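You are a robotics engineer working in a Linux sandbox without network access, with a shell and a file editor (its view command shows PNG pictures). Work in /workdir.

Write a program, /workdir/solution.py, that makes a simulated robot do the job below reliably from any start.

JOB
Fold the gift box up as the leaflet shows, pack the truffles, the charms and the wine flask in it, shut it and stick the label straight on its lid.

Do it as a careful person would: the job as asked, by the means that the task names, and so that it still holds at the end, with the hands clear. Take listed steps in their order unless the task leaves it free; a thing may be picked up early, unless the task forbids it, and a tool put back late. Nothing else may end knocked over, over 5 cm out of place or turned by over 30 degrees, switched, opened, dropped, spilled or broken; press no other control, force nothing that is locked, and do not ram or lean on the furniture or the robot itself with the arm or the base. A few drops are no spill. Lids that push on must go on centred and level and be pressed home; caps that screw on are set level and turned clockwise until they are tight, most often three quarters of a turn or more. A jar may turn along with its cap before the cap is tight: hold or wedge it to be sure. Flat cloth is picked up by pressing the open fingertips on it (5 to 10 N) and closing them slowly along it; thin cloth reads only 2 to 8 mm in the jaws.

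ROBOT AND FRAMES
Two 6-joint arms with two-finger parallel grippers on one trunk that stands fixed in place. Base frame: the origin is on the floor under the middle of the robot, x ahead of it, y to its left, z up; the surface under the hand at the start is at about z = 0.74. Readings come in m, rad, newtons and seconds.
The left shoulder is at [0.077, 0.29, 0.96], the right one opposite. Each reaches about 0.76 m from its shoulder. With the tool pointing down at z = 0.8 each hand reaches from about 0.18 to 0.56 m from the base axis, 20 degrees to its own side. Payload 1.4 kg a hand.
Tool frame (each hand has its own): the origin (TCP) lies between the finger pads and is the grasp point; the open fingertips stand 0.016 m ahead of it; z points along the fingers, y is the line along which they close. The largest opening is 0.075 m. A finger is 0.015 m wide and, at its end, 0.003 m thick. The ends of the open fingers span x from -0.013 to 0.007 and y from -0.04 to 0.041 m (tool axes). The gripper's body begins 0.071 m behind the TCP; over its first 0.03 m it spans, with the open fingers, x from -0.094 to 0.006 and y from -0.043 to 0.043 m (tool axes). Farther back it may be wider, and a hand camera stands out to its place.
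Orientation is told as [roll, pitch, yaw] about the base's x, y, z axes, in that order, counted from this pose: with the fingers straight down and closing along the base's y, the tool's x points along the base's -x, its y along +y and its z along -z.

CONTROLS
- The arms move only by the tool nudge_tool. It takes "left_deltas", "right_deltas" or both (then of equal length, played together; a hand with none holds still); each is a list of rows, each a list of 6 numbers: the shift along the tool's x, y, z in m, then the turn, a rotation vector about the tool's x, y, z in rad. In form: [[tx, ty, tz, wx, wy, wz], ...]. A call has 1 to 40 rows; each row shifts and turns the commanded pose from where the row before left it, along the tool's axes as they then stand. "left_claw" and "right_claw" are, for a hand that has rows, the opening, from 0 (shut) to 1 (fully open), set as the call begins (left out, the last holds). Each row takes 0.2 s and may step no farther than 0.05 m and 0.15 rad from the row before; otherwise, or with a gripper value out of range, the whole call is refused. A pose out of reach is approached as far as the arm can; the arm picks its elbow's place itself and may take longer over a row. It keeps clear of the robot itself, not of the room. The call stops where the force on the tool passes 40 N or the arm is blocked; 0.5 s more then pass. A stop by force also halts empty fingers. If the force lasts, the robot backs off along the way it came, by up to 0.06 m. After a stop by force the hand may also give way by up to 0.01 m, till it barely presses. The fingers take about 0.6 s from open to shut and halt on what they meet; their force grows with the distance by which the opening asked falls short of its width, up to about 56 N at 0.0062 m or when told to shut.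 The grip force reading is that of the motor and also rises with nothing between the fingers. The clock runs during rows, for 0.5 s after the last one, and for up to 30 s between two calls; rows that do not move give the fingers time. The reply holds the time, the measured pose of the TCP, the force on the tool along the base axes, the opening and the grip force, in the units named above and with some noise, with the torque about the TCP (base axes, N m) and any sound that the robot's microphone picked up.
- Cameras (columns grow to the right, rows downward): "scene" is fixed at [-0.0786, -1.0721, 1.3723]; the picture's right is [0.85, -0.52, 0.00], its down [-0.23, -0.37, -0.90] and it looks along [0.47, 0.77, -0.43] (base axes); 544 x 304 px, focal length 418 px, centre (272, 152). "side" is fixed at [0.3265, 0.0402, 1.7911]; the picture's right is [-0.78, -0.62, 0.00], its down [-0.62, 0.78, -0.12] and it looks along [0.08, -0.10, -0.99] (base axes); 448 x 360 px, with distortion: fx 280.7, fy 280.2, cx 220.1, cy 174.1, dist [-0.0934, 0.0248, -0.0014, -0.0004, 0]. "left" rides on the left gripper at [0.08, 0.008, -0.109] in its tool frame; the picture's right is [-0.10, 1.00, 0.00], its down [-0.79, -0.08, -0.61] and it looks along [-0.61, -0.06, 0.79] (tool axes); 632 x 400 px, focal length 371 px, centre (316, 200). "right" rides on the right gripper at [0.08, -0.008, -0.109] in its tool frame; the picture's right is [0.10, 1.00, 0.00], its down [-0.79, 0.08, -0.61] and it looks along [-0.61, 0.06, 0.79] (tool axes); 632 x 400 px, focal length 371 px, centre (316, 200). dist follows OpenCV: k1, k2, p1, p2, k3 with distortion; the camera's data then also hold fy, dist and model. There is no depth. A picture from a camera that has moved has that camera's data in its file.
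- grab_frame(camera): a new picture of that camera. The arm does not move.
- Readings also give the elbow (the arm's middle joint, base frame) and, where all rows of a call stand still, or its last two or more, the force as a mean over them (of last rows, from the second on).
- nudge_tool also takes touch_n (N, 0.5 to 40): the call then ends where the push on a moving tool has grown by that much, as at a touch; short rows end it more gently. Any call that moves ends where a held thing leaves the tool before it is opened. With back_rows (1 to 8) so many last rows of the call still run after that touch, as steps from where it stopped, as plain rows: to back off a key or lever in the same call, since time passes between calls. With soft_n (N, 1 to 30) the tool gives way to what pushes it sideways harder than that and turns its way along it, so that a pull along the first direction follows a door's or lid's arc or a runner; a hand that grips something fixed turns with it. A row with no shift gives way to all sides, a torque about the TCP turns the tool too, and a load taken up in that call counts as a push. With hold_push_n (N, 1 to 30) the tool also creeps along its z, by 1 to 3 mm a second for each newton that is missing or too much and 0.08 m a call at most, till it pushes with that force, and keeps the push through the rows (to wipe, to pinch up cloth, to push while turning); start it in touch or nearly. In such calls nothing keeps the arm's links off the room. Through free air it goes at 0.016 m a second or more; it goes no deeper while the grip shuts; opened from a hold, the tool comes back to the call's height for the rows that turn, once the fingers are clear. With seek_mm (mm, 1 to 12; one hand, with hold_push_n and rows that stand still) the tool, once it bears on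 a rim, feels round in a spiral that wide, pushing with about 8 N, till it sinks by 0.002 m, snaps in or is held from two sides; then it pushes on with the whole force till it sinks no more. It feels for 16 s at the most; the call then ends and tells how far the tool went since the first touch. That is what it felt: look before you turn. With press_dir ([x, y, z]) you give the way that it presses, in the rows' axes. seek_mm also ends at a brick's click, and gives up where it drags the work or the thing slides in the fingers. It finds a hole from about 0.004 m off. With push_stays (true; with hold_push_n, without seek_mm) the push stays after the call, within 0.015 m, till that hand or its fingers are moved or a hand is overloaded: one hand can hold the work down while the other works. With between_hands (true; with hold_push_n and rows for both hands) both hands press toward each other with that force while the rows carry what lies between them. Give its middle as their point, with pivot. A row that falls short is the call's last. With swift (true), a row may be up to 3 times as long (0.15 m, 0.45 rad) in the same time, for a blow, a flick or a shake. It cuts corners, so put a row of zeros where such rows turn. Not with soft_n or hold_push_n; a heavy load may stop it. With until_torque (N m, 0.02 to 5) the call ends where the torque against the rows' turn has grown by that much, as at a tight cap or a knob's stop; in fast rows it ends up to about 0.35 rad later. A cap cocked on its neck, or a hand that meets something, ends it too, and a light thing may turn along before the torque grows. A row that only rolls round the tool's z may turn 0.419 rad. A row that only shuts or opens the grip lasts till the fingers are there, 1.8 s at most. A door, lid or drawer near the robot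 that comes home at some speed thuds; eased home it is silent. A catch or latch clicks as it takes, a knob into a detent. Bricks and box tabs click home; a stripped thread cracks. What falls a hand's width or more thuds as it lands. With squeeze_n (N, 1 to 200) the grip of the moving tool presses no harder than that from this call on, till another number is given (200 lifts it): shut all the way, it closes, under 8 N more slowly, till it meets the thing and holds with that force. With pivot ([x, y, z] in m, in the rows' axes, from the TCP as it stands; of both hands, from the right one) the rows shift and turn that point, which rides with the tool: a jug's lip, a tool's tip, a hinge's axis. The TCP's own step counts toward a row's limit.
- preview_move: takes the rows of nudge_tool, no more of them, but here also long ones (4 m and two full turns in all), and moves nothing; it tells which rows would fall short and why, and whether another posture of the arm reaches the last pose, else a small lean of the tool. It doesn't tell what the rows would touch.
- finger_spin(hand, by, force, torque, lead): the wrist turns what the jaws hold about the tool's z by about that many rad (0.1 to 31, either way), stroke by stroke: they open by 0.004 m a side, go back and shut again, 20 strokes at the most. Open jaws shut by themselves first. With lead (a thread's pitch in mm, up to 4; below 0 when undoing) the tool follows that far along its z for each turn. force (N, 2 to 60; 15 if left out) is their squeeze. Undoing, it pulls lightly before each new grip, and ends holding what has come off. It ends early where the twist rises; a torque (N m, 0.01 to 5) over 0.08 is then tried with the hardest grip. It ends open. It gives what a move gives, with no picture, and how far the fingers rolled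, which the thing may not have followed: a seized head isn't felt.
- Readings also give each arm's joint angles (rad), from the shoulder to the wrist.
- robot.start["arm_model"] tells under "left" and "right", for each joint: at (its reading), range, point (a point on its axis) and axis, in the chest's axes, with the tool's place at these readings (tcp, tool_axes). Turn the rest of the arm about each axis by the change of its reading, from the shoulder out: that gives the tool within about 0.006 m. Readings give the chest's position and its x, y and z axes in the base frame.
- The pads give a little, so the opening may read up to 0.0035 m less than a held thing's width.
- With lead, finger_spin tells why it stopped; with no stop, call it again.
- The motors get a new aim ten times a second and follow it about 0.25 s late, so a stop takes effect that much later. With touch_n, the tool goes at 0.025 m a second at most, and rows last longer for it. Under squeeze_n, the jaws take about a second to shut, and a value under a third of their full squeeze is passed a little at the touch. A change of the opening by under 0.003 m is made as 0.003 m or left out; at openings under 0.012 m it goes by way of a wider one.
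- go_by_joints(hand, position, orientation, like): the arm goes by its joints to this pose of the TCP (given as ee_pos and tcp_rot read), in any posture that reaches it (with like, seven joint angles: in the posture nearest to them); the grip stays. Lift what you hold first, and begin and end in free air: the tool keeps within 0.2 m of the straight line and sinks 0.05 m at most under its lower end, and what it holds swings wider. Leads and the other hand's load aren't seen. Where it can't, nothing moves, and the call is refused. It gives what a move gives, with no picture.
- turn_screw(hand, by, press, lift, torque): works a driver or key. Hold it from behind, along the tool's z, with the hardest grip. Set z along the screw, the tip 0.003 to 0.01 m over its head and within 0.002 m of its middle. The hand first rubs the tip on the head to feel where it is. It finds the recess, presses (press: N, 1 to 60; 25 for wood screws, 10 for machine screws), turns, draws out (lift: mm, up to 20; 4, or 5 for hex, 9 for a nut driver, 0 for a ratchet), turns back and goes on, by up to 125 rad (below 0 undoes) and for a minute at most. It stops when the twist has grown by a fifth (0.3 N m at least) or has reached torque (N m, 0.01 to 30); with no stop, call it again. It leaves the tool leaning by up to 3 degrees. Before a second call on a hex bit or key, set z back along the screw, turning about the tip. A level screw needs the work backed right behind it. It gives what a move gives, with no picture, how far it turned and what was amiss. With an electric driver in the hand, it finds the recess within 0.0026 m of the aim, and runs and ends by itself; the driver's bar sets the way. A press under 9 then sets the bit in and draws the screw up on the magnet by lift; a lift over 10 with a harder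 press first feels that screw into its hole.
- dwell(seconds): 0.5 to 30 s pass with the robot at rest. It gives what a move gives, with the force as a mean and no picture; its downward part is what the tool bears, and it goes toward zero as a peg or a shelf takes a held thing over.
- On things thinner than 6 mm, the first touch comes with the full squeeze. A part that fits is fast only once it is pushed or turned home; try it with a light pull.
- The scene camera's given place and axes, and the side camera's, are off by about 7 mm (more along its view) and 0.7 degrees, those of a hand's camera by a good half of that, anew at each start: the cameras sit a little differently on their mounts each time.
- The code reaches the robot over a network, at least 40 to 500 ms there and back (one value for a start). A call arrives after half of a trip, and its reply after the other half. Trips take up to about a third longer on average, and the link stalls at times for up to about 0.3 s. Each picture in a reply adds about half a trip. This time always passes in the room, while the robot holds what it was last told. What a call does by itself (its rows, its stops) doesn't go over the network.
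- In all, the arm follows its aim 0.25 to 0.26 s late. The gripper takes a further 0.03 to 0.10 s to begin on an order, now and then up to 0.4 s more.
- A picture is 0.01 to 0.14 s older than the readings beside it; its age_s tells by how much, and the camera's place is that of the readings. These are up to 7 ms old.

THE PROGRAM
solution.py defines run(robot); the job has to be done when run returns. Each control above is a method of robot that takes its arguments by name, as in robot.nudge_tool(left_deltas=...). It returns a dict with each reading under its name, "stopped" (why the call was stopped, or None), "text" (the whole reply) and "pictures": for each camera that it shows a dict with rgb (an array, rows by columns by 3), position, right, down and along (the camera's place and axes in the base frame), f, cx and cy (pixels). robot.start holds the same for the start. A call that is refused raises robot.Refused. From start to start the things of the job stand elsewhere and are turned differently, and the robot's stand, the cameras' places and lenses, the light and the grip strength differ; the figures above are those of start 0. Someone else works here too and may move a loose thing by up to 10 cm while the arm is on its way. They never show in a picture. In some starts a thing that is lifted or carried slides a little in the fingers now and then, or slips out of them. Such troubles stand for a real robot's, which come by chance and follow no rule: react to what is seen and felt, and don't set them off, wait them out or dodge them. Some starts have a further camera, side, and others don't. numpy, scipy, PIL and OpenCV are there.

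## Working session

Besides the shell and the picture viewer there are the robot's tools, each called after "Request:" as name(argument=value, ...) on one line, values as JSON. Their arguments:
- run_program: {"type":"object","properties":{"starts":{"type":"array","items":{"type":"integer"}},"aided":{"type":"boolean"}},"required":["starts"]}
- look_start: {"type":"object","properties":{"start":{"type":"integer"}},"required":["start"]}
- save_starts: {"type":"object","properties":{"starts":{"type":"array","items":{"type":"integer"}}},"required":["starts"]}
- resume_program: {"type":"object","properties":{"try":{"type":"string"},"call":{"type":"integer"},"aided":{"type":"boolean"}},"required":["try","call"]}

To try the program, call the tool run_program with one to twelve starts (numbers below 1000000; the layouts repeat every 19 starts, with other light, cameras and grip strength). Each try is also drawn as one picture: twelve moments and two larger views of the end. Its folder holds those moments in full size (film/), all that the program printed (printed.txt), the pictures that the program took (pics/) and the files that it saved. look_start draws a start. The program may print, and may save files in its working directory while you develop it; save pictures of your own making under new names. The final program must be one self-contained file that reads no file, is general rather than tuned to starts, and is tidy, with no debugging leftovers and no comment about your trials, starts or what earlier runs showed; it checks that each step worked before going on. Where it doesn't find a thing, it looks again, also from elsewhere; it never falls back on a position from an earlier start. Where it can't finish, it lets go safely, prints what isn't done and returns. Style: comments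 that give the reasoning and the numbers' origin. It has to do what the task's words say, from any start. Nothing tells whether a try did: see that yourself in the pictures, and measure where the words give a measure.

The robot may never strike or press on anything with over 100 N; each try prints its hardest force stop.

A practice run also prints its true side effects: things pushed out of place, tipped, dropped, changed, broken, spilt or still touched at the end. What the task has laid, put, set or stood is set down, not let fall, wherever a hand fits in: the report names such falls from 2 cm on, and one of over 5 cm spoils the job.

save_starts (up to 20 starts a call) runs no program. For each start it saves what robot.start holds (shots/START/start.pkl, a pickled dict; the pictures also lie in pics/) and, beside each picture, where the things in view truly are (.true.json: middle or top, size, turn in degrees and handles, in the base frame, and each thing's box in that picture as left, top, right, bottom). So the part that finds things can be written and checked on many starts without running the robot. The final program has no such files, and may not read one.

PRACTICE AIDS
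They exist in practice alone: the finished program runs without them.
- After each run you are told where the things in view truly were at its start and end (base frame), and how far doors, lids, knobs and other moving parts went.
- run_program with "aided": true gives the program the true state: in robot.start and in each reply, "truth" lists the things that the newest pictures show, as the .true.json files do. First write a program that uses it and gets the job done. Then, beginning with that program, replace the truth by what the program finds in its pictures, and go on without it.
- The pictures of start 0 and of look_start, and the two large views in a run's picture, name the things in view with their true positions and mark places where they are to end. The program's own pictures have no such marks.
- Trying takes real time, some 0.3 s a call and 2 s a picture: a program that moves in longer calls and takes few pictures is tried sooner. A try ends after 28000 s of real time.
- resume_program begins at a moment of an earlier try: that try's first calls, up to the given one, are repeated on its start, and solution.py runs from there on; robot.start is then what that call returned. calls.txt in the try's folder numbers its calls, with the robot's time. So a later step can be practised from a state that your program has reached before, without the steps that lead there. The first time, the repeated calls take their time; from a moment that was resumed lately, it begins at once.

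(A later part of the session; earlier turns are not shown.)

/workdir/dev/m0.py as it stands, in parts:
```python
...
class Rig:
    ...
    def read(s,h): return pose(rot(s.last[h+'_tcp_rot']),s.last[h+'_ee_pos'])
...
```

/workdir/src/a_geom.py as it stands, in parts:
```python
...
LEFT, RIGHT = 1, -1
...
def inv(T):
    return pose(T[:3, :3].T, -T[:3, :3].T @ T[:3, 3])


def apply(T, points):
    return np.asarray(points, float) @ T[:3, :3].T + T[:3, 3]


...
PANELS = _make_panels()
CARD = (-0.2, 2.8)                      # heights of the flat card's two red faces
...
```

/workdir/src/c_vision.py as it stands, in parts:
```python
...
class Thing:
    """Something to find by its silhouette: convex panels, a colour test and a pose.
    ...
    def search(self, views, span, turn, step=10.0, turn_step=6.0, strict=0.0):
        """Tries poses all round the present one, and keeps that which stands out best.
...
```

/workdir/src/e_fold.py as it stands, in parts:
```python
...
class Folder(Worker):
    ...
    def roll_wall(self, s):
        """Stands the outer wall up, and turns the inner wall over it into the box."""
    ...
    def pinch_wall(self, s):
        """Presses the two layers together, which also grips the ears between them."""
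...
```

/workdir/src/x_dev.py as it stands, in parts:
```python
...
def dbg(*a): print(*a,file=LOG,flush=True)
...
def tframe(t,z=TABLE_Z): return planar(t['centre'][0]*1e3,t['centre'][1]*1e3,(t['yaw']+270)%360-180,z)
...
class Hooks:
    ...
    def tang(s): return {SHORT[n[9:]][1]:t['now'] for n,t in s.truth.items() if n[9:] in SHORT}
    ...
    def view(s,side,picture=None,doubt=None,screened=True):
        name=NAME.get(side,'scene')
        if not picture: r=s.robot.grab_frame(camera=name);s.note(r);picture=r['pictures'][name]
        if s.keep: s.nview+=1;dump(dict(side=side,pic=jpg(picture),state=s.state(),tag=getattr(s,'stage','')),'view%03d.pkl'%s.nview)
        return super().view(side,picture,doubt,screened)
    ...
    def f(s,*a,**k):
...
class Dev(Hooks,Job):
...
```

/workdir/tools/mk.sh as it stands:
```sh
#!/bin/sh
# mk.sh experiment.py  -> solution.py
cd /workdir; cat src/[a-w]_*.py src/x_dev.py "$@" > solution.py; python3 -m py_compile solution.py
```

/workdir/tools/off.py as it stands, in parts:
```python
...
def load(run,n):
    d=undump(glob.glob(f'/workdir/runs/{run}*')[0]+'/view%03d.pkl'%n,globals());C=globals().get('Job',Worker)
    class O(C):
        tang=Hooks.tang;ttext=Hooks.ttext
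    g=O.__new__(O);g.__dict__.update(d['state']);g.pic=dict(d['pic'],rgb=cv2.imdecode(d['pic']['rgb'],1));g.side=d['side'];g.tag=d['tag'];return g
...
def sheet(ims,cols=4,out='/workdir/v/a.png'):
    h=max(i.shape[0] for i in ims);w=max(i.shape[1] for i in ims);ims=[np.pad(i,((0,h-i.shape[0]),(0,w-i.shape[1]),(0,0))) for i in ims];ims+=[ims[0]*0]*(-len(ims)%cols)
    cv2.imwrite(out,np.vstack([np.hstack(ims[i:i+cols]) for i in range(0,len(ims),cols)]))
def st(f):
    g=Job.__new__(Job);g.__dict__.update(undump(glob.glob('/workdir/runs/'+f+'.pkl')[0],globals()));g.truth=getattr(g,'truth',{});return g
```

```bash
cd /workdir; cat src/b_arm.py
```

```text
# ---------------------------------------------------------------- moving the arms

# The motors' gains in N mm/rad, from the lag of the readings under load. The joints are a
# quarter softer than that, for the links' own flex.
GAINS = 1e3 * np.array([300, 330, 400, 17, 14, 10.0])
STIFFNESS = 0.75 * GAINS
FLEX = 0.13         # mm a newton by which the links bend, unknown to the motors

# The robot keeps its hands off the shelf that the arms stand on, and off their feet. These
# blocks bound the poses that preview_move refuses.
SHELF = corners((-160, 160), (-420, 420), (812, 847))
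BODY = [SHELF] + [corners((40, 112), (250 * s, 330 * s), (847, 1000)) for s in NAME]


def hand_hulls(width):
    """Convex pieces that cover a gripper as pictured, in its tool frame; the fingers come first."""
    # Sections of a finger: z, x of its sloping side, thickness.
    sections = ((16, -6, 3), (0, -19, 6), (-21, -37, 17), (-41, -63, 25), (-55, -92, 26))
    fingers = [np.array([(x, g * (width / 2 + y), z) for z, slope, thick in sections[k:k + 2]
                         for x, y in ((slope, 0), (slope, 0.7 * thick), (6, 0), (6, thick))], float)
               for g in (-1, 1) for k in range(len(sections) - 1)]
    return fingers + [corners((-95, 5), (-55, 55), (-57, -101)),        # racks and body
                      corners((-76, -12), (-32, 32), (-100, -230)),     # wrist motors
                      corners((-20, 103), (-28, 28), (-87, -132))]      # camera on its arm


@functools.cache
def hand_points(width):
    """The corners of those pieces, and the points half way between them."""
    return np.vstack([(a + b) / 2 for hull in hand_hulls(width)
                      for a, b in itertools.combinations_with_replacement(hull, 2)])


class Trouble(Exception):
    """A step did not go as it should."""


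class Way:
    """A waypoint: the tool's point `point` is at p, and exerts `force` (N) there.

    `step` is the travel per row of 0.2 s on the way to it, `rest` the rows spent there.
    """

    def __init__(self, R, p, point=TIP, force=(0, 0, 0), step=40.0, rest=0):
        self.R, self.p = R, np.array(p, float)
        self.point, self.force = np.array(point, float), np.array(force, float)
        self.step, self.rest = step, rest

    def pose(self):
        return pose(self.R, self.p - self.R @ self.point)

    def within(self, frame):
        R = frame[:3, :3]
        return Way(R @ self.R, apply(frame, self.p), self.point, R @ self.force,
                   self.step, self.rest)

    def but(self, by=(0, 0, 0), back=0.0, **changes):
        """The same waypoint, shifted, or drawn back along the fingers."""
        way = Way(self.R, self.p + by - back * self.R[:, 2], self.point, self.force, self.step)
        for name, value in changes.items():
            setattr(way, name, np.array(value, float) if name == "force" else value)
        return way

    def rows_from(self, last):
        travel = np.linalg.norm(self.p - apply(last.pose(), self.point))
        turn = np.linalg.norm(logm(last.R.T @ self.R))
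        load = np.linalg.norm(self.force - last.force)
        # A row may turn by 0.15 rad, and a push is built up by 8 N a row at most.
        return max(1, int(np.ceil(max(travel / self.step, turn / 0.125, load / 8) - 1e-6)))

    def blend(self, last, t):
        start = apply(last.pose(), self.point)
        return Way(last.R @ expm(t * logm(last.R.T @ self.R)), start + t * (self.p - start),
                   self.point, last.force + t * (self.force - last.force))


class Arm:
    """One arm: what it was told, what it reads and where it truly is."""

    def __init__(self, side, reply):
        self.side, self.name = side, NAME[side]
        chest = pose(np.array(reply["chest axes"]).T, 1e3 * np.array(reply["chest position"]))
        self.chain = Chain(reply["arm_model"][self.name], chest)
        self.set_errors(np.zeros(6), np.zeros(3))
        self.shift = np.zeros(3)        # what is left over near the present work
        self.mount = None               # the hand camera's pose in the tool frame
        self.update(reply)
        self.rebase(self.read)

    def update(self, reply):
        R = Rotation.from_euler("xyz", reply[self.name + "_tcp_rot"]).as_matrix()
        self.read = pose(R @ FINGERS_DOWN, 1e3 * np.array(reply[self.name + "_ee_pos"]))
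        self.q = np.array(reply[self.name + "_joint angles"])[Chain.JOINTS]
        self.width = 1e3 * reply[self.name + "_width"]
        self.felt = np.array(reply[self.name + "_force"])
        self.moment = 1e3 * np.array(reply[self.name + "_moment"])

    def rebase(self, told):
        """Plans on from where the tool is; the robot counts its next rows from `told`."""
        self.told, self.q_told = told, self.q + self.offsets
        T = self.true()
        self.way = Way(T[:3, :3], apply(T, TIP))

    def set_errors(self, offsets, at_start):
        """Takes the true joint angles less the readings, and the tool's error in its first posture.

        What the offsets don't explain of that is put down to where the whole arm stands.
        """
        self.offsets = np.radians(offsets)
        moved = self.chain.forward(self.chain.at + self.offsets)[0] - self.chain.tool
        self.stand = at_start - moved[:3, 3]

    def calibrated(self, q, read):
        """The tool's pose at these readings."""
        T = pose(None, self.stand) @ self.chain.forward(q + self.offsets)[0]
        return T @ inv(self.chain.forward(q)[0]) @ read

    def true(self):
        return pose(None, self.shift) @ self.calibrated(self.q, self.read)

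    def motors_aim(self):
        """Where the robot aims the tool, to judge by the motors' torque."""
        if np.linalg.norm(self.felt) < 3:       # that much is friction
            return self.read
        T, jacobian, _ = self.chain.forward(self.q)
        q = self.q - jacobian.T @ np.r_[self.felt, self.moment] / GAINS
        return self.chain.forward(q)[0] @ inv(T) @ self.read

    def correct(self, by):
        """The tool has been found to lie `by` from where it was thought to be."""
        self.shift = self.shift + by
        self.way = self.way.but(by)

    def astray(self, limit=8):
        return np.linalg.norm(apply(self.true(), self.way.point) - self.way.p) > limit

    def aimed(self, way, q):
        """The readings to ask for: the soft joints must be aimed past a point to push on it."""
        wrench = np.r_[way.force, np.cross(way.R @ way.point, way.force)]
        return q + self.chain.forward(q)[1].T @ wrench / STIFFNESS - self.offsets

    def command(self, way):
        bias = self.aimed(way, self.q_told) - self.q_told
        goal = pose(None, -self.stand - self.shift) @ way.pose()
        self.q_told, _ = self.chain.inverse(goal, self.q_told, bias)
        return self.chain.forward(self.aimed(way, self.q_told))[0]

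    def shortfall(self, ways, frame, margin=4.0, width=OPENING):
        """By about how many mm the waypoints are out of reach, or too near the robot's body.

        `margin` is the degrees that each joint is to have to spare.
        """
        q, (low, high), worst = self.chain.at, self.chain.range.T, 0.0
        for way in ways:
            way = way.within(frame)
            q, miss = self.chain.inverse(pose(None, -self.stand) @ way.pose(), q)
            both = np.array([q, self.aimed(way, q)])
            spare = np.degrees(np.minimum(both - low, high - both).min())
            hand = apply(self.chain.forward(both[1])[0], hand_points(width))
            near = min(clearance(hand, block) for block in BODY)
            worst = max(worst, miss - 0.5 + 3 * max(margin - spare, 0), 8 - near)
        return worst

    def reaches(self, ways, frame, margin=4.0):
        return self.shortfall(ways, frame, margin) <= 0


class Rig:
    """Plays lists of waypoints on one arm or both."""

    def __init__(self, robot):
        self.robot = robot
        self.arm = {s: Arm(s, robot.start) for s in NAME}
        self.clicks = 0

    def call(self, tool, **arguments):
        reply = getattr(self.robot, tool)(**arguments)
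        for arm in self.arm.values():
            arm.update(reply)
        for line in reply["text"].splitlines():
            self.clicks += line.count("click") if line.startswith("heard") else 0
        return reply

    def play(self, paths, opening=None, **options):
        """Moves through paths = {side: [Way, ...]}, given in the base frame.

        Two paths run in step, waypoint by waypoint. `opening` = {side: mm} is set first.
        Gives why the move ended early, or None.
        """
        poses = {s: [] for s in paths}
        for k in range(max(map(len, paths.values()))):
            ways = {s: path[min(k, len(path) - 1)] for s, path in paths.items()}
            n = max(way.rows_from(self.arm[s].way) for s, way in ways.items())
            rest = max(path[k].rest for path in paths.values() if k < len(path))
            for s, way in ways.items():
                arm = self.arm[s]
                poses[s] += [arm.command(way.blend(arm.way, (i + 1) / n)) for i in range(n)]
                poses[s] += [poses[s][-1]] * rest
                arm.way = way
        for s, width in (opening or {}).items():
            options[NAME[s] + "_claw"] = float(np.clip(width / OPENING, 0, 1))
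        return self._send(poses, options)

    def _send(self, poses, options):
        """Sends the poses in calls of at most 40 rows, and takes up a call that has ended early."""
        restarts, why, fell_short = 0, None, {}
        while any(poses.values()) and restarts < 10:
            poses = self._split({s: [self.arm[s].told] + p for s, p in poses.items()})
            rows = {s: self._rows([self.arm[s].told] + p[:40]) for s, p in poses.items()}
            reply = self.call("nudge_tool", **{NAME[s] + "_deltas": rows[s] for s in rows}, **options)
            why, text = reply["stopped"], reply["text"]
            fell_short = dict(re.findall(r"(left|right) hand out of reach[^:]*: row (\d+)", text))
            sent = min([40, *map(int, fell_short.values())])
            for s, p in poses.items():
                arm = self.arm[s]
                if why:
                    arm.told = arm.read
                else:
                    arm.told = arm.motors_aim() if arm.name in fell_short else p[:sent][-1]
            if why:
                sent, restarts = self._rows_done(text, rows), restarts + 3
                if sent is None:
                    break
            elif fell_short:
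                restarts += 1
                if sent < len(p):       # the arm may get past that row farther on
                    sent = min(sent + restarts, len(p) - 1)
            poses = {s: p[sent:] for s, p in poses.items()}
        if not (why or any(self.arm[s].astray() for s in poses if NAME[s] in fell_short)):
            return None
        for s in poses:
            self.arm[s].rebase(self.arm[s].told)
        return why or "a pose is out of reach"

    def _rows_done(self, text, rows):
        """How many rows ran before a stop, if it was a harmless one.

        Card that gives in the jaws is reported as lost, and the jolt of shutting jaws as a push
        on a hand that stands still. The steps check their own grips.
        """
        stop = re.search(r"stopped in row (\d+) \((left|right)", text)
        if not stop:
            return None
        s = LEFT if stop[2] == "left" else RIGHT
        if s not in rows:       # the stop has taken the push off the holding hand
            aim, self.arm[s].told = self.arm[s].told, self.arm[s].read
            self._send({s: [aim]}, {})
        elif "held thing left" not in text and np.abs(rows[s])[:, :3].sum() > 0.002:
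            return None
        return int(stop[1]) - 1

    @staticmethod
    def _split(poses):
        """The poses after the first, with more put in where a step passes 50 mm or 0.15 rad."""
        out = {s: [] for s in poses}
        for k in range(1, len(next(iter(poses.values())))):
            steps = {s: inv(p[k - 1]) @ p[k] for s, p in poses.items()}
            n = max(1 + int(max(np.linalg.norm(d[:3, 3]) / 49,
                                np.linalg.norm(logm(d[:3, :3])) / 0.148))
                    for d in steps.values())
            for s, d in steps.items():
                out[s] += [poses[s][k - 1] @ pose(expm(logm(d[:3, :3]) * t), d[:3, 3] * t)
                           for t in np.arange(1, n + 1) / n]
        return out

    @staticmethod
    def _rows(poses):
        steps = [inv(a) @ b for a, b in zip(poses, poses[1:])]
        return [[*map(float, d[:3, 3] / 1e3), *map(float, logm(d[:3, :3]))] for d in steps]
```

```bash
cd /workdir; cat tools/off.py | head -60; cat dev/hooks.py 2>/dev/null | head -120 || ls dev tools
```

```text
"""offline access to saved views: from off import *"""
import sys,os,glob,json,time
os.makedirs('/tmp/fake',exist_ok=True);os.chdir('/tmp/fake')
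exec(''.join(open(f).read() for f in sorted(glob.glob('/workdir/src/[a-x]_*.py'))));os.chdir('/workdir')
def load(run,n):
    d=undump(glob.glob(f'/workdir/runs/{run}*')[0]+'/view%03d.pkl'%n,globals());C=globals().get('Job',Worker)
    class O(C):
        tang=Hooks.tang;ttext=Hooks.ttext
    g=O.__new__(O);g.__dict__.update(d['state']);g.pic=dict(d['pic'],rgb=cv2.imdecode(d['pic']['rgb'],1));g.side=d['side'];g.tag=d['tag'];return g
def overlay(v,things,text='',sc=.6,reach=3):
    im=np.clip(v.rgb,0,255).astype('u1')[...,::-1].copy();im[v.hidden>0]//=2;im=cv2.resize(im,None,fx=sc,fy=sc,interpolation=cv2.INTER_AREA if sc<1 else cv2.INTER_CUBIC)
    for t in things:
        _,P,n,e,ok=t.edges(v,reach)
        for u,o in zip(((v.project(P)+.5)*sc).astype(int),ok):
            if 0<=u[0]<im.shape[1] and 0<=u[1]<im.shape[0]: im[u[1]:u[1]+2,u[0]:u[0]+2]=(0,255,0) if o else(255,255,0)
    cv2.putText(im,text,(3,14),0,.45,(0,0,0),3);cv2.putText(im,text,(3,14),0,.45,(0,255,255),1);return im
def sheet(ims,cols=4,out='/workdir/v/a.png'):
    h=max(i.shape[0] for i in ims);w=max(i.shape[1] for i in ims);ims=[np.pad(i,((0,h-i.shape[0]),(0,w-i.shape[1]),(0,0))) for i in ims];ims+=[ims[0]*0]*(-len(ims)%cols)
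    cv2.imwrite(out,np.vstack([np.hstack(ims[i:i+cols]) for i in range(0,len(ims),cols)]))
def st(f):
    g=Job.__new__(Job);g.__dict__.update(undump(glob.glob('/workdir/runs/'+f+'.pkl')[0],globals()));g.truth=getattr(g,'truth',{});return g
```

```bash
cd /workdir; ls src dev | head -80 | tr '\n' ' '; cat src/y_*.py | cut -c1-260 | head -130
```

```text
dev: __pycache__ e1.py e2.py e3.py e4.py e5.py e6.py e7.py e8.py e9.py f1.py f2.py f3.py f4.py f5.py f6.py g1.py g2.py g3.py g4.py g5.py g6.py g7.py h1.py h2.py j1.py j2.py j3.py k0.py k1.py k2.py k3.py lab.py m0.py m1.py m2.py p7.py p8.py p9.py peek.py steps.py  src: a_geom.py b_arm.py c_vision.py d_worker.py e_fold.py f_pack.py g_run.py x_dev.py cat: 'src/y_*.py': No such file or directory
```

```bash
cd /workdir; cat src/x_dev.py | cut -c1-240
```

```text
import pickle,sys,io,time
np.set_printoptions(precision=1,floatmode='fixed',suppress=True,linewidth=170)
LOG=open('dbg.txt','w')
def dbg(*a): print(*a,file=LOG,flush=True)
SHORT={'front wall':('F','front'),'back wall':('B','back'),'lid':('L','lid'),'tuck flap':('T','tuck')}
for s_ in NAME:
    for n_,k_,p_ in(('front ear','fe','front ear'),('back ear','be','back ear'),('outer wall','o','outer'),('wall top','t','top'),('inner wall','i','inner'),('lid wing','w','wing')): SHORT[NAME[s_]+' '+n_]=(NAME[s_][0]+k_,(p_,s_))
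CODE={v[1]:v[0] for v in SHORT.values()}
def xyy(T): return np.array([T[0,3],T[1,3],yaw_of(T)])
def tframe(t,z=TABLE_Z): return planar(t['centre'][0]*1e3,t['centre'][1]*1e3,(t['yaw']+270)%360-180,z)
class _P(pickle.Pickler):
    def persistent_id(s,o):
        if (isinstance(o,type) or type(o).__name__=='function') and globals().get(getattr(o,'__name__',None)) is o: return o.__name__
def dump(o,f): _P(open(f,'wb')).dump(o)
def undump(f,G=None):
    class U(pickle.Unpickler):
        def persistent_load(s,n): return (G or globals())[n]
    return U(open(f,'rb')).load()
def jpg(p): return dict(p,rgb=cv2.imencode('.png',np.asarray(p['rgb']))[1])
Arm.stand=np.zeros(3);Worker.retries=0
class Hooks:
    base=0;nview=0;keep=True
    def init_dev(s): s.truth={};s.note(s.robot.start)
    def note(s,r):
        for t in r.get('truth') or []: s.truth[t['name']]=dict(t,seen=r.get('time_s'))
        s.now=r.get('time_s') or getattr(s,'now',0)
    def tang(s): return {SHORT[n[9:]][1]:t['now'] for n,t in s.truth.items() if n[9:] in SHORT}
    def ttext(s):
        old={SHORT[n[9:]][1] for n,t in s.truth.items() if n[9:] in SHORT and (t['seen'] or 0)<s.now-.01};o=['%s%s%.0f'%(CODE[k],'=~'[k in old],v) for k,v in s.tang().items() if abs(v)>1.9];t=s.truth.get('gift box')
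        if 'back' in old and t:
            for h in NAME:
                e=s.truth.get('gift box %s back ear'%NAME[h])
                if e and ('back ear',h) not in old:
                    p=apply(inv(tframe(t)),1e3*np.array(e['centre']));B=np.arange(30,100,.5);o.append('b=%.0f'%B[np.abs(56.5+36.2*cosd(B)-25.4*sind(e['now'])*sind(B)-p[0]).argmin()]);break
        return ' '.join(sorted(o))+(' box(%.0f %.0f y%.0f t%.0f)'%(*xyy(tframe(t)),t['tilt']) if t else '')
    def call(s,tool,**k):
        r=super().call(tool,**k);s.reply=r;s.note(r)
        ex=[l for l in r['text'].split('\n') if l and not l.startswith(('left_','right_','chest','time_s','left joints','right joints','stops so far'))]
        for h,A in s.arm.items():
            if tool!='grab_frame' and np.linalg.norm(A.felt)>30 and getattr(s,'stage','')!='lock_wall': dbg('   FF c%d'%(s.base+s.robot._n-1),getattr(s,'stage',''),'LR'[h<0],A.felt.round().astype(int))
        if ex and tool!='grab_frame': dbg('   !!',' '.join(ex).replace('out of reach, approached as far as the arm can','')[:200])
        return r
    def view(s,side,picture=None,doubt=None,screened=True):
        name=NAME.get(side,'scene')
        if not picture: r=s.robot.grab_frame(camera=name);s.note(r);picture=r['pictures'][name]
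        if s.keep: s.nview+=1;dump(dict(side=side,pic=jpg(picture),state=s.state(),tag=getattr(s,'stage','')),'view%03d.pkl'%s.nview)
        return super().view(side,picture,doubt,screened)
    def state(s): return {k:v for k,v in s.__dict__.items() if k not in('robot','reply','watch','split','snap')}
    def save(s,name):
        dump(s.state(),name+'.pkl');dbg('SAVED',name,'call',s.base+s.robot._n-1,'t=%.0f'%s.now)

def sh(a):
    return ' '.join('LR'[x<0] if x in(1,-1) and isinstance(x,int) else x if isinstance(x,str) else CODE.get(x,'') if isinstance(x,tuple) and isinstance(x[0],str) else '' for x in a if not isinstance(x,(dict,np.ndarray,Way,Thing,list)) and n
def traced(name):
    def f(s,*a,**k):
        if 'both' in s.__dict__: return getattr(super(Dev,s),name)(*a,**k)
        old=getattr(s,'stage','');s.stage=name;c=s.base+s.robot._n-1
        if s.keep: dump(s.state(),'c%d.pkl'%c)
        try: r=getattr(super(Dev,s),name)(*a,**k)
        except Trouble as t: dbg('%.0f c%d'%(s.now,c),name,sh(a),'TROUBLE',t,'|',s.ttext());raise
        finally: s.stage=old
        if name not in s.quiet: dbg('%.0f c%d'%(s.now,c),name,sh(a),'|',s.ttext())
        return r
    return f
class Dev(Hooks,Job):
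    quiet=()
    def __init__(s,robot,state=None,base=0):
        if state:
            s.__dict__.update(undump('/workdir/runs/'+state+'.pkl'));s.robot=robot;s.base=base;s.note(robot.start)
        else: Job.__init__(s,robot);s.init_dev()
    def err(s,thing,name,mod=360,turn=0):
        t=s.truth.get(name)
        if not t: return ''
        e=xyy(thing.frame)-xyy(tframe(t));e[2]=(e[2]+turn+mod/2)%mod-mod/2;return '%s e(%.1f %.1f y%.1f)'%(name[-5:],*e)
    def aerr(s):
        T=s.tang();return ' '.join('%s%+.0f'%(CODE[k],s.box.angles.get(k,0)-v) for k,v in T.items() if abs(s.box.angles.get(k,0)-v)>2.5)
    def look(s,side,*a,**k):
        r=super().look(side,*a,**k);dbg('    look','LR'[side<0],'v%d q%.2f'%(s.nview-1,getattr(s,'q_',0)),s.err(s.box,'gift box')[5:],s.aerr(),'sh',s.arm[side].shift);return r
    watch=()
    split=();snap=False
    def play(s,paths,*a,**k):
        if s.stage in s.split and len(paths)==1 and len(next(iter(paths.values())))>1:
            (h,W),=paths.items()
            for w in W:
                r=s.play({h:[w]},*a,**k)
                if r: break
            return r
        r=super().play(paths,*a,**k)
        if s.stage in s.watch:
            o=[]
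            for h in paths:
                A=s.arm[h];F=inv(s.frame(h));o.append('%s %s>%s F%s w%.0f'%('LR'[h<0],apply(F,A.way.p).round().astype(int),apply(F@A.true(),A.way.point).round().astype(int),A.felt.round().astype(int),A.width))
            if s.snap: s.view(next(iter(paths)));o.append('v%d'%s.nview)
            dbg('      c%d'%(s.base+s.robot._n-1),*o,'|',s.ttext())
        return r
    stage=''
    def settle(s,side,way,frame,opening=None):
        a=s.arm[side];s.go(side,[way.but(rest=SETTLE)],opening,frame);d=np.linalg.norm(a.read[:3,3]-a.told[:3,3])
        if d>2.5: dbg('    settle off %.1f'%d)
        if d>4: a.rebase(a.read)
    def match(s,views,*a):
        r=super().match(views,*a);s.q_=np.concatenate([s.box.edges(v,3)[4] for v in views]).mean() if hasattr(views[0],'T') else 1
        if not r: dbg('    nomatch v%d %.2f'%(s.nview-1,s.q_))
        return r
    def calibrate(s):
        super().calibrate();dbg('%.0f cal'%s.now,s.err(s.box,'gift box'),*[np.r_[np.degrees(a.offsets[3:]),a.stand] for a in s.arm.values()],'w%.1f'%s.worst)
    def bear(s,side,way):
        z=s.arm[side].shift[2];super().bear(side,way);dbg('    bear',s.arm[side].felt,'dz %.1f'%(s.arm[side].shift[2]-z))
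    def solve_errors(s,*a): s.worst=super().solve_errors(*a);return s.worst
    def survey(s):
        super().survey();dbg('%.0f survey'%s.now,s.err(s.tray,'gift tray',180),s.err(s.feeder,'label feeder',90))
    def find_item(s,item):
        r=super().find_item(item);n=[k for k,v in s.goods.items() if v is item][0];dbg('    item v%d'%s.nview,s.err(item,n,180,90*(n=='wine flask')),*[xyy(tframe(s.truth[k])).round() for k in s.goods if k in s.truth]);return r
    def straddle(s,item,frame,grip):
        go=s.go;A=s.arm[1]
        def g2(*a,**k):
            go(*a,**k);T=inv(frame)@A.true();dbg('      strad low',apply(T,lowest(T[:3,:3],A.width)),'F',frame[:3,:3].T@A.felt,'M',frame[:3,:3].T@A.moment,'lean %.0f'%np.degrees(np.arcsin(grip.R[2,1])))
        s.go=g2
        try: return super().straddle(item,frame,grip)
        finally: del s.go
    def lg(s,*a): dbg('    ',*a,'v%d'%s.nview,np.round(getattr(s,'sc',0),2).tolist())
    def has_moved(s,views):
        b=copy.copy(s.box);q=b.fit([copy.copy(v) for v in views],(8,3),reaches=(8,6,4,3,3));r=super().has_moved(views)
        if r or q<.85: dbg('    moved',r,'v%d %.2f'%(s.nview,q),(xyy(b.frame)-xyy(s.box.frame)).round())
        return r
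    def label_on_lid(s):
        r=super().label_on_lid();t=s.truth.get('label');dbg('    onlid v%d'%s.nview,xyy(r),'true',xyy(inv(tframe(s.truth['gift box']))@tframe(t)) if t else '');return r
    def lies_in_box(s,*a):
        r=super().lies_in_box(*a);s.lg('inbox',r);return r
    def aim_label(s,R):
        r=super().aim_label(R);s.lg('aimed',xyy(inv(s.box.frame@LABEL_PLACE)@r));return r
    def find_label(s):
        super().find_label();dbg('    label v%d'%s.nview,s.err(s.label,'label',180),'sh',s.arm[-1].shift)
    def main(s,first=0,last=99):
        for k,(what,step) in list(enumerate(s.steps()))[first:last+1]:
            try: step()
            except (Trouble,s.robot.Refused) as t: print('STOP',what,t);dbg('STOP',what,t);return False
            s.save('s%d'%(k+1))
        if last>=99: s.stand_back()
        dbg('END',s.ttext(),*['%s%s'%(n[0],np.r_[apply(inv(tframe(s.truth['gift box'])),1e3*np.array(t['centre'])),(t['yaw']-s.truth['gift box']['yaw']+45)%90-45,t['tilt']].round().astype(int).tolist()) for n,t in sorted(s.truth.items()) if
for n_ in 'make_room lift_front flip fold_back_ear fold_front_ear raise_flap pinch_wall overfold_front set_front take_lid roll_wall lock_wall seat_wall carry pack_item fold_wing fold_tuck close_lid peel_label lay_label press_label'.split():
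```

```bash
cd /workdir; tools/py - <<'E'
from off import *
import glob,re
for r in sorted(glob.glob('runs/151_*')+glob.glob('runs/144_*')+glob.glob('runs/142_*')):
    t=open(r+'/dbg.txt').read().split('\n')
    out=[]
    for i,l in enumerate(t):
        if 'overfold_front' in l:
            m=re.search(r'look L v(\d+)',t[i+1]+t[i+2])
            if m:
                g=load(r[5:],int(m[1])+1); out.append('rest %.1f'%g.tang()['front'])
    F=[re.search(r'F[=~](\d+)',l)[1] for l in t if 'roll_wall L' in l]
    k=[i for i,l in enumerate(t) if 'take_lid' in l]
    est=''
    if k:
        c=re.search(r'c(\d+) roll_wall L','\n'.join(t))
        if c: g=st(r[5:]+'/c'+c[1]); est='est F %.1f true %.1f b %.1f'%(g.box.angles['front'],Hooks.tang(g)['front'],g.box.angles['back'])
    print(r[5:],out,F,est)
E
```

```text
142_start250 ['rest 86.2'] ['85'] est F 86.6 true 86.5 b 85.2
142_start251 ['rest 85.8'] ['85'] est F 86.4 true 86.0 b 86.2
142_start252 ['rest 72.9', 'rest 89.2'] ['85'] est F 88.6 true 88.1 b 85.0
142_start253 ['rest 85.9'] ['85'] est F 86.1 true 86.1 b 86.2
142_start254 ['rest 85.0'] ['83'] est F 85.5 true 85.2 b 85.7
142_start257 ['rest 87.1'] ['86'] est F 87.5 true 87.4 b 85.0
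142_start259 ['rest 86.1'] ['85'] est F 86.7 true 86.3 b 85.5
142_start260 ['rest 85.6'] ['84'] est F 85.9 true 85.8 b 85.6
142_start261 ['rest 84.8'] ['83'] est F 85.5 true 85.0 b 84.4
142_start263 ['rest 85.0'] ['84'] est F 85.7 true 85.2 b 84.9
144_start246 ['rest 85.0'] ['84'] est F 85.4 true 85.2 b 86.0
144_start247 ['rest 86.2'] ['85'] est F 86.9 true 86.4 b 86.0
144_start248 ['rest 84.8'] ['83'] est F 85.4 true 85.0 b 86.0
144_start249 ['rest 86.1'] ['85'] est F 86.6 true 86.3 b 84.7
144_start255 ['rest 86.4'] ['85'] est F 86.9 true 86.7 b 85.0
144_start256 ['rest 87.8'] [] 
144_start258 ['rest 85.1'] ['84'] est F 85.7 true 85.4 b 85.1
144_start262 ['rest 86.4'] ['85'] est F 86.8 true 86.6 b 86.5
144_start264 ['rest 86.0'] ['84'] est F 86.6 true 86.2 b 85.5
144_start265 ['rest 85.3'] ['85'] est F 85.7 true 85.5 b 86.3
151_start256 ['rest 86.3'] ['85'] est F 86.9 true 86.6 b 85.8
151_start266 ['rest 86.8'] ['86'] est F 87.2 true 87.1 b 85.5
151_start269 ['rest 86.3'] ['86'] est F 86.7 true 86.6 b 83.9
151_start271 ['rest 86.6'] ['83'] est F 87.1 true 86.9 b 84.7
151_start273 ['rest 87.0'] ['84'] est F 87.8 true 87.3 b 84.9
151_start276 ['rest 86.1'] ['84'] est F 86.6 true 86.4 b 85.0
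151_start278 ['rest 85.2'] ['84'] est F 85.7 true 85.4 b 83.9
151_start280 ['rest 85.8'] ['85'] est F 86.3 true 86.0 b 85.0
151_start281 ['rest 73.2', 'rest 87.5'] ['85'] est F 88.0 true 87.7 b 83.4
151_start283 ['rest 85.6'] ['79'] est F 85.8 true 85.6 b 84.3
```

```bash
cd /workdir; ls runs/151_start283/film runs/151_start283/pics | tail -32 | tr '\n' ' '; sed -n '166,180p' runs/151_start283/calls.txt | cut -c1-150; cat tools/ends.py; cat dev/k3.py
```

```text
138_left.json 138_left.png 139_scene.json 139_scene.png 146_left.json 146_left.png 147_scene.json 147_scene.png 153_left.json 153_left.png 154_scene.json 154_scene.png 163_left.json 163_left.png 164_scene.json 164_scene.png 173_left.json 173_left.png 174_scene.json 174_scene.png 178_left.json 178_left.png 179_scene.json 179_scene.png 186_right.json 186_right.png 187_scene.json 187_scene.png 194_left.json 194_left.png 195_scene.json 195_scene.png 166 384.4 s nudge_tool
167 390.2 s nudge_tool
168 394.4 s nudge_tool
169 395.8 s nudge_tool
170 398.8 s nudge_tool
171 400.2 s nudge_tool
172 401.9 s nudge_tool
173 403.1 s nudge_tool
174 404.7 s nudge_tool
175 405.9 s nudge_tool
176 407.6 s nudge_tool
177 409.9 s nudge_tool
178 411.7 s nudge_tool
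179 413.7 s nudge_tool
180 415.1 s nudge_tool
import sys,cv2,glob,numpy as np
ims=[]
for d in sorted(glob.glob('/workdir/runs/%s_*'%sys.argv[1])):
    f=sorted(glob.glob(d+'/pics/*_right.png'))[-1];im=cv2.imread(f)[:300,150:500]
    s=cv2.imread(sorted(glob.glob(d+'/pics/*_scene.png'))[-1]).astype(int);m=(s[...,2]>1.8*s[...,1]+10)[:, :330];m[:120]=0
    y,x=np.nonzero(m);x,y=int(np.median(x)),int(np.median(y));c=cv2.resize(s[y-25:y+25,x-44:x+44].astype(np.uint8),(350,200),interpolation=cv2.INTER_CUBIC)
    im=np.vstack([im,c]);cv2.putText(im,d.split('start')[-1],(4,16),0,.55,(0,255,255),1);ims.append(cv2.resize(im,None,fx=.8,fy=.8,interpolation=cv2.INTER_AREA))
n=5 if len(ims)<=10 else 6
while len(ims)%n: ims.append(0*ims[0])
cv2.imwrite('/workdir/v/a.png',np.vstack([np.hstack(ims[i:i+n]) for i in range(0,len(ims),n)]))

def run(robot):
    g=robot.g=Dev(robot,'124_start185/c61',61);g.keep=False
    g.watch=('flip',);g.split=('flip',)
    op=g.play
    def play(paths,*a,**k):
        r=op(paths,*a,**k)
        return r
    ov=Dev.view
    Dev.view=lambda s,side,*a,**k: ov(s,None if not a and not k and s.snap else side,*a,**k)
    g.snap=True
    g.check=lambda *a,**k:0
    g.flip()
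```

```bash
cd /workdir; cat > dev/n1.py <<'E'

def run(robot):
    g=robot.g=Dev(robot,'151_start283/c166',166)
    g.watch=g.split=('roll_wall','pinch_wall');g.snap=True
    g.roll_wall(LEFT);g.pinch_wall(LEFT);g.view(None);g.view(RIGHT)
E
tools/mk.sh dev/n1.py; ls runs/151_start283/film; grep -v "look\|settle" runs/151_start273/dbg.txt | tail -14 | cut -c1-230; sed -n '205,230p' runs/151_start273/calls.txt | tr '\n' ';'
```

```text
00_0s.png
01_36s.png
02_61s.png
03_86s.png
04_104s.png
05_144s.png
06_167s.png
07_238s.png
08_278s.png
09_354s.png
10_405s.png
11_454s.png
401 c171 roll_wall L | B~85 F=84 L=5 b=84 lbe=90 lfe=90 li=51 lo=90 lt=89 rfe~-8 box(329 -4 y0 t0)
407 c175 pinch_wall L | B~84 F=84 L=5 b=84 lbe=90 lfe=90 li=112 lo=90 lt=68 rfe~-8 box(329 -4 y0 t0)
   !! heard: click, click
416 c180 lock_wall L | B=87 F=88 lbe=90 lfe=90 li=99 lo=90 lt=81 rfe~-8 box(330 -3 y-1 t0)
SAVED s4 call 187 t=420
433 c187 carry L   | B=87 F=88 lbe=90 lfe=90 li=99 lo=90 lt=82 rfe~-8 box(330 69 y1 t1)
464 c192 fold_back_ear R  | B~88 F~88 lbe~90 lfe~90 li~99 lo~90 lt~82 rbe~143 rfe~-9 box(331 69 y1 t0)
485 c199 fold_front_ear R | B~88 F~91 lbe~90 lfe~90 li~98 lo~90 lt~82 rbe~82 rfe~83 box(334 71 y1 t0)
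511 c206 raise_flap R | B~88 F~90 lbe~90 lfe~90 li~99 lo~90 lt~81 rbe~82 rfe~88 ri~4 ro~72 rt~10 box(328 71 y1 t0)
527 c215 roll_wall R | B~88 F~90 b=88 lbe=90 lfe=90 li=100 lo=90 lt=81 rbe=90 rfe=90 ri=31 ro=90 rt=99 box(328 70 y1 t0)
   !! right hand : row 2 (row 2: the arm would meet the other arm; short by 0.009 m and 0.017 rad)
   !! right hand : row 1 (row 1: the arm would meet the other arm; short by 0.009 m and 0.035 rad)
529 c219 pinch_wall R TROUBLE a pose is out of reach | B~88 F~90 b=88 lbe=90 lfe=90 li=100 lo=90 lt=81 rbe=90 rfe=90 ri=30 ro=90 rt=99 box(328 68 y1 t0)
STOP folding the right side wall a pose is out of reach
205 485.2 s grab_frame;206 485.7 s grab_frame;207 489.7 s nudge_tool;208 492.3 s nudge_tool;209 493.8 s nudge_tool;210 497.2 s nudge_tool;211 500.9 s dwell;212 505.9 s nudge_tool;213 511.1 s nudge_tool;214 511.4 s grab_frame;215 511.8 s grab_frame;216 518.2 s nudge_tool;217 522.5 s nudge_tool;218 523.8 s nudge_tool;219 526.8 s nudge_tool;220 528.0 s nudge_tool;221 529.0 s nudge_tool;
```

Request:
resume_program(try="151_start283", call=166, aided=true)

```text
start 283: the program ran to its end; ended at 425 s after 42 calls; force stops 0; side effects: gift box lid is still touched; gift box flap is still touched; gift box left side is still touched; gift box left inner is still touched; picture: runs/152_start283/film.png
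truly, at the start (base frame, m): gift box middle [0.463, -0.119, 0.741], turned -99.0 degrees; truffles middle [0.468, 0.218, 0.753], turned -67.0 degrees; gift box inside top [0.467, -0.12, 0.743], turned -99.0 degrees; charms middle [0.39, 0.184, 0.753], turned -67.0 degrees; wine flask middle [0.547, 0.251, 0.755], turned 23.0 degrees; label middle [0.402, -0.514, 0.815], turned -127.0 degrees; gift box left front ear middle [0.391, 0.009, 0.741], turned to -0.0 degrees (shut 90.0, open 0.0); gift box right front ear middle [0.355, -0.219, 0.741], turned to -0.0 degrees (shut 90.0, open 0.0); gift box front wall middle [0.372, -0.105, 0.741], turned to 0.0 degrees (shut 90.0, open 0.0); gift tray middle [0.468, 0.218, 0.746], turned -67.0 degrees; gift box left inner wall middle [0.495, 0.085, 0.741], turned to 0.0 degrees (shut 90.0, open 0.0); gift box left wall top middle [0.489, 0.047, 0.741], turned to 0.0 degrees (shut 90.0, open 0.0); gift box left outer wall middle [0.483, 0.008, 0.741], turned to -0.0 degrees (shut 90.0, open 0.0); gift box right outer wall middle [0.443, -0.247, 0.741], turned to -0.0 degrees (shut 90.0, open 0.0); gift box right wall top middle [0.437, -0.285, 0.741], turned to 0.0 degrees (shut 90.0, open 0.0); gift box right inner wall middle [0.431, -0.323, 0.741], turned to 0.0 degrees (shut 90.0, open 0.0)
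truly, at the end (base frame, m): gift box middle [0.335, -0.049, 0.741], turned -93.0 degrees; truffles middle [0.462, 0.225, 0.753], turned -71.0 degrees; gift box inside top [0.339, -0.049, 0.743], turned -93.0 degrees; charms middle [0.382, 0.197, 0.753], turned -71.0 degrees; wine flask middle [0.543, 0.253, 0.755], turned 19.0 degrees; label middle [0.402, -0.514, 0.815], turned -127.0 degrees; gift box left front ear middle [0.302, 0.043, 0.779], turned to 89.9 degrees (shut 90.0, open 0.0); gift box left inner wall middle [0.339, 0.038, 0.781], turned to 118.4 degrees (shut 90.0, open 0.0); gift box left outer wall middle [0.339, 0.045, 0.777], turned to 90.3 degrees (shut 90.0, open 0.0); gift box left wall top middle [0.339, 0.041, 0.814], turned to 61.3 degrees (shut 90.0, open 0.0); gift box right lid wing middle [0.395, -0.16, 0.867], turned to -0.9 degrees (shut 90.0, open 0.0); gift box left back ear middle [0.374, 0.04, 0.778], turned to 89.9 degrees (shut 90.0, open 0.0); gift box tuck flap middle [0.401, -0.051, 0.954], turned to 0.1 degrees (shut 90.0, open 0.0); gift box lid middle [0.399, -0.051, 0.867], turned to 3.8 degrees (shut 90.0, open 0.0); gift box front wall middle [0.273, -0.046, 0.776], turned to 80.8 degrees (shut 90.0, open 0.0); gift box left lid wing middle [0.404, 0.057, 0.867], turned to 0.0 degrees (shut 90.0, open 0.0)
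truly, parts that move: gift box left front ear turns from 90 (shut) to 0 (open) degrees: -0 at the start, -26.6 to 129.9 on the way, 89.9 at the end; gift box right front ear turns from 90 (shut) to 0 (open) degrees: -0 at the start, -26.6 to 0.2 on the way, -7.1 at the end; gift box front wall turns from 90 (shut) to 0 (open) degrees: 0 at the start, -47.3 to 147.4 on the way, 80.8 at the end; gift box left inner wall turns from 90 (shut) to 0 (open) degrees: 0 at the start, 0 to 118.4 on the way, 118.4 at the end; gift box left wall top turns from 90 (shut) to 0 (open) degrees: 0 at the start, -0.1 to 69.3 on the way, 61.3 at the end; gift box left outer wall turns from 90 (shut) to 0 (open) degrees: -0 at the start, -0.8 to 90.3 on the way, 90.3 at the end; gift box right outer wall turns from 90 (shut) to 0 (open) degrees: -0 at the start, -4.1 to 2.2 on the way, 0.5 at the end; gift box right wall top turns from 90 (shut) to 0 (open) degrees: 0 at the start, 0 to 0.7 on the way, 0.7 at the end
```

```bash
cd /workdir; cut -c1-200 runs/152_start283/dbg.txt
```

```text
      c168 L [-36 238 139]>[-34 240 139] F[0 0 0] w0 v48 | B~85 F~86 L~4 lbe~74 lfe~75 lo~27 rfe~-7 box(336 -48 y-3 t0)
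      c170 L [-36 255  53]>[-36 256  54] F[1 1 2] w0 v49 | B~85 F~86 L~4 lbe~74 lfe~75 lo~27 rfe~-7 box(336 -48 y-3 t0)
      c172 L [-36 214  44]>[-36 215  46] F[-1  0  1] w0 v50 | B~85 F~86 L~4 lbe~74 lfe~75 lo~27 rfe~-7 box(336 -48 y-3 t0)
      c174 L [-36 186  87]>[-38 185  89] F[-1  0 -1] w0 v51 | B~85 F~86 L~5 lbe~81 lfe~78 lo~46 rfe~-7 box(336 -48 y-3 t0)
      c176 L [-36 160 106]>[-37 154 110] F[0 1 1] w0 v52 | B~85 F~86 L~4 lbe~84 lfe~81 li~2 lo~60 lt~3 rfe~-7 box(336 -48 y-3 t0)
      c178 L [-36 130 118]>[-37 127 121] F[ 0  0 -1] w0 v53 | B~85 F~86 L~4 lbe~86 lfe~85 li~3 lo~72 lt~3 rfe~-7 box(336 -48 y-3 t0)
      c180 L [-36  98 122]>[-35  94 124] F[-2  3 -2] w0 v54 | B~85 F~86 L~4 lbe~89 lfe~89 li~3 lo~87 lt~4 rfe~-7 box(336 -48 y-3 t0)
      c182 L [-34  86 122]>[-36  87 122] F[ 2 -2  0] w0 v55 | B~85 F~86 L~4 lbe~87 lfe~85 li~3 lo~74 lt~4 rfe~-7 box(336 -48 y-3 t0)
      c184 L [-34  84 122]>[-35  87 120] F[1 1 1] w75 v56 | B~85 F~86 L~4 lbe~90 lfe~90 li~4 lo~90 lt~5 rfe~-7 box(336 -48 y-3 t0)
      c186 L [-34  77 115]>[-35  75 117] F[-3  2  1] w75 v57 | B~85 F~86 L~4 lbe~90 lfe~90 li~11 lo~90 lt~13 rfe~-7 box(336 -48 y-3 t0)
      c188 L [-34  65 106]>[-35  62 109] F[-4  3  3] w75 v58 | B~85 F~78 L~4 lbe~90 lfe~90 li~14 lo~90 lt~29 rfe~-7 box(336 -48 y-3 t0)
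      c190 L [-34  55  96]>[-35  52  96] F[-2  2  3] w75 v59 | B~85 F~78 L~4 lbe~90 lfe~91 li~21 lo~90 lt~43 rfe~-7 box(336 -48 y-3 t0)
      c192 L [-34  49  82]>[-35  49  82] F[-1  2  3] w75 v60 | B~85 F~78 L~4 lbe~89 lfe~90 li~21 lo~89 lt~63 rfe~-7 box(336 -48 y-3 t0)
      c194 L [-34  42  67]>[-36  49  64] F[-2  1  3] w75 v61 | B~85 F~79 L~4 lbe~89 lfe~90 li~42 lo~88 lt~69 rfe~-7 box(336 -48 y-3 t0)
      c196 L [-34  42  48]>[-36  49  45] F[0 0 3] w75 v62 | B~85 F~79 L~4 lbe~89 lfe~89 li~64 lo~88 lt~69 rfe~-7 box(336 -48 y-3 t0)
414 c166 roll_wall L | B~85 F~79 L~4 lbe~89 lfe~89 li~64 lo~88 lt~69 rfe~-7 box(336 -48 y-3 t0)
      c198 L [-25  68  38]>[-25  67  38] F[-2  2  2] w55 v63 | B~85 F~79 L~4 lbe~89 lfe~89 li~63 lo~88 lt~67 rfe~-7 box(336 -48 y-3 t0)
      c200 L [-25  75  38]>[-25  74  38] F[-1  1  0] w41 v64 | B~85 F~79 L~4 lbe~89 lfe~89 li~76 lo~88 lt~67 rfe~-7 box(335 -48 y-3 t0)
      c202 L [-25  83  38]>[-25  81  38] F[-1  2  0] w23 v65 | B~85 F~79 L~4 lbe~89 lfe~89 li~96 lo~89 lt~64 rfe~-7 box(335 -48 y-3 t0)
      c204 L [-25  88  38]>[-25  88  37] F[0 0 0] w8 v66 | B~85 F~80 L~4 lbe~90 lfe~90 li~115 lo~90 lt~64 rfe~-7 box(335 -49 y-3 t0)
      c206 L [-25  90  38]>[-25  89  37] F[ 3 -4  5] w8 v67 | B~85 F~81 L~4 lbe~90 lfe~90 li~118 lo~90 lt~61 rfe~-7 box(335 -49 y-3 t0)
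423 c196 pinch_wall L | B~85 F~81 L~4 lbe~90 lfe~90 li~118 lo~90 lt~61 rfe~-7 box(335 -49 y-3 t0)
```

```bash
cd /workdir; tools/py - <<'E'
from off import *
ims=[]
for n in (56,57,58,60,62,67):
    g=load('152_start283',n);ims.append(cv2.resize(g.pic['rgb'],None,fx=.75,fy=.75)[...,::-1])
sheet(ims,3)
E
```

```text
(no output)
```

View /workdir/v/a.png

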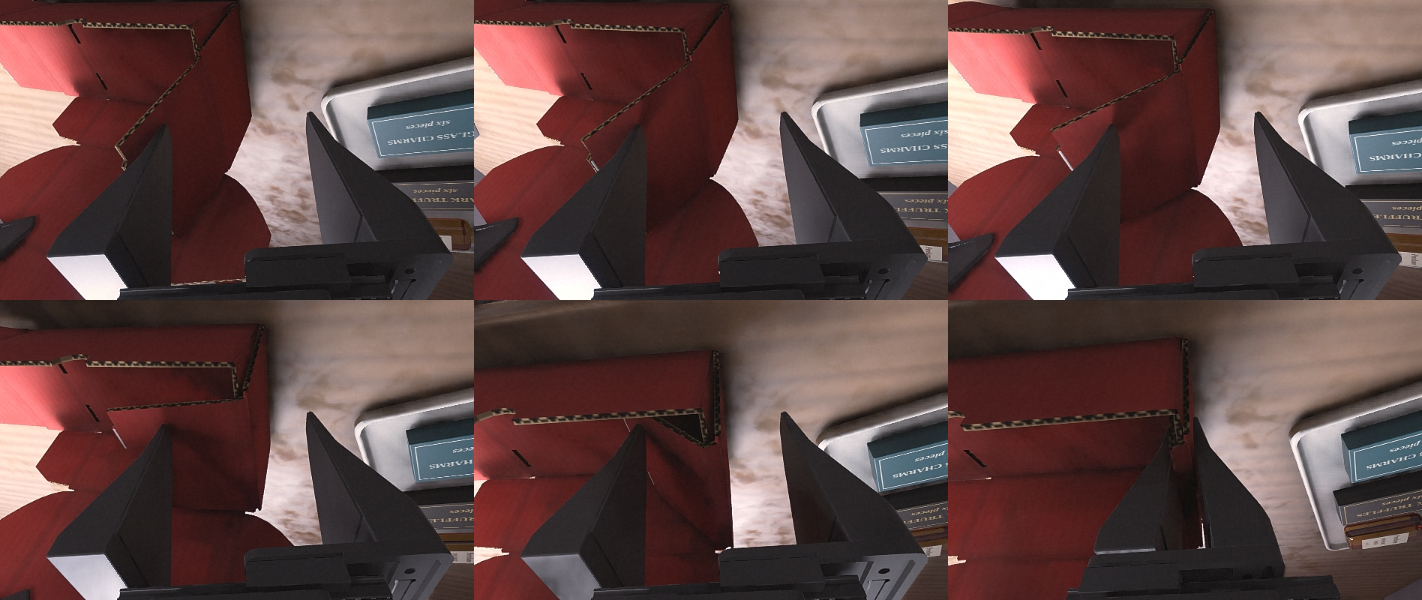

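```bash
cd /workdir; tools/py - <<'E'
from off import *
for n in range(48,68):
    g=load('152_start283',n);t=g.truth;B=inv(tframe(t['gift box']))
    e=t['gift box left front ear'];f=t['gift box front wall']
    print(n,apply(B,1e3*np.array(e['centre'])),e['now'],e['seen']==f['seen'],f['now'],t['gift box left outer wall']['now'])
b=Thing(PANELS, red_card, CARD, solid=False)
print(b.outline['front ear',1]);print(b.outline['outer',1]);print(b.outline['top',1]);print(b.outline['inner',1])
E
```

```text
48 [-36.1  96.2  37.0] 75.1 False 85.6 27.4
49 [-36.1  96.2  37.0] 75.1 False 85.6 27.4
50 [-36.1  96.2  37.0] 75.1 False 85.6 27.4
51 [-38.0  95.1  39.0] 77.6 False 85.6 45.6
52 [-39.9  93.0  40.0] 81.1 False 85.6 59.7
53 [-39.9  92.0  40.0] 84.6 False 85.6 72.3
54 [-39.8  90.0  40.0] 88.7 False 85.6 87.1
55 [-39.9  92.0  40.0] 85.1 False 85.6 74.0
56 [-39.7  89.0  40.0] 89.9 False 85.6 90.2
57 [-39.7  89.0  40.0] 90.1 False 85.6 90.3
58 [-39.7  89.0  40.0] 90.3 True 78.1 90.3
59 [-39.7  89.0  40.0] 91.3 True 78.3 90.3
60 [-39.7  89.0  40.0] 89.9 True 78.5 88.7
61 [-39.7  89.0  40.0] 90.1 True 78.7 88.4
62 [-39.8  90.0  40.0] 89.0 True 78.9 88.0
63 [-38.8  90.1  40.0] 88.9 True 78.9 87.7
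64 [-37.8  90.1  40.0] 89.1 True 79.2 88.3
65 [-37.7  89.1  40.0] 89.3 True 79.4 89.1
66 [-37.8  90.1  40.0] 89.9 True 80.0 90.0
67 [-37.8  90.1  39.0] 89.9 True 80.6 90.3
[[ -60.0   90.0    0.0]
 [ -60.0  140.8    0.0]
 [-110.0  140.8    0.0]
 [-123.3  117.0    0.0]
 [-125.5   90.0    0.0]]
[[-58.4  93.4   0.0]
 [-58.4 164.4   0.0]
 [ 58.4 164.4   0.0]
 [ 58.4  93.4   0.0]]
[[-54.6 164.4   0.0]
 [-54.6 171.2   0.0]
 [ 54.6 171.2   0.0]
 [ 54.6 164.4   0.0]]
[[-54.6 171.2   0.0]
 [-51.0 239.5   0.0]
 [ 51.0 239.5   0.0]
 [ 54.6 171.2   0.0]]
```

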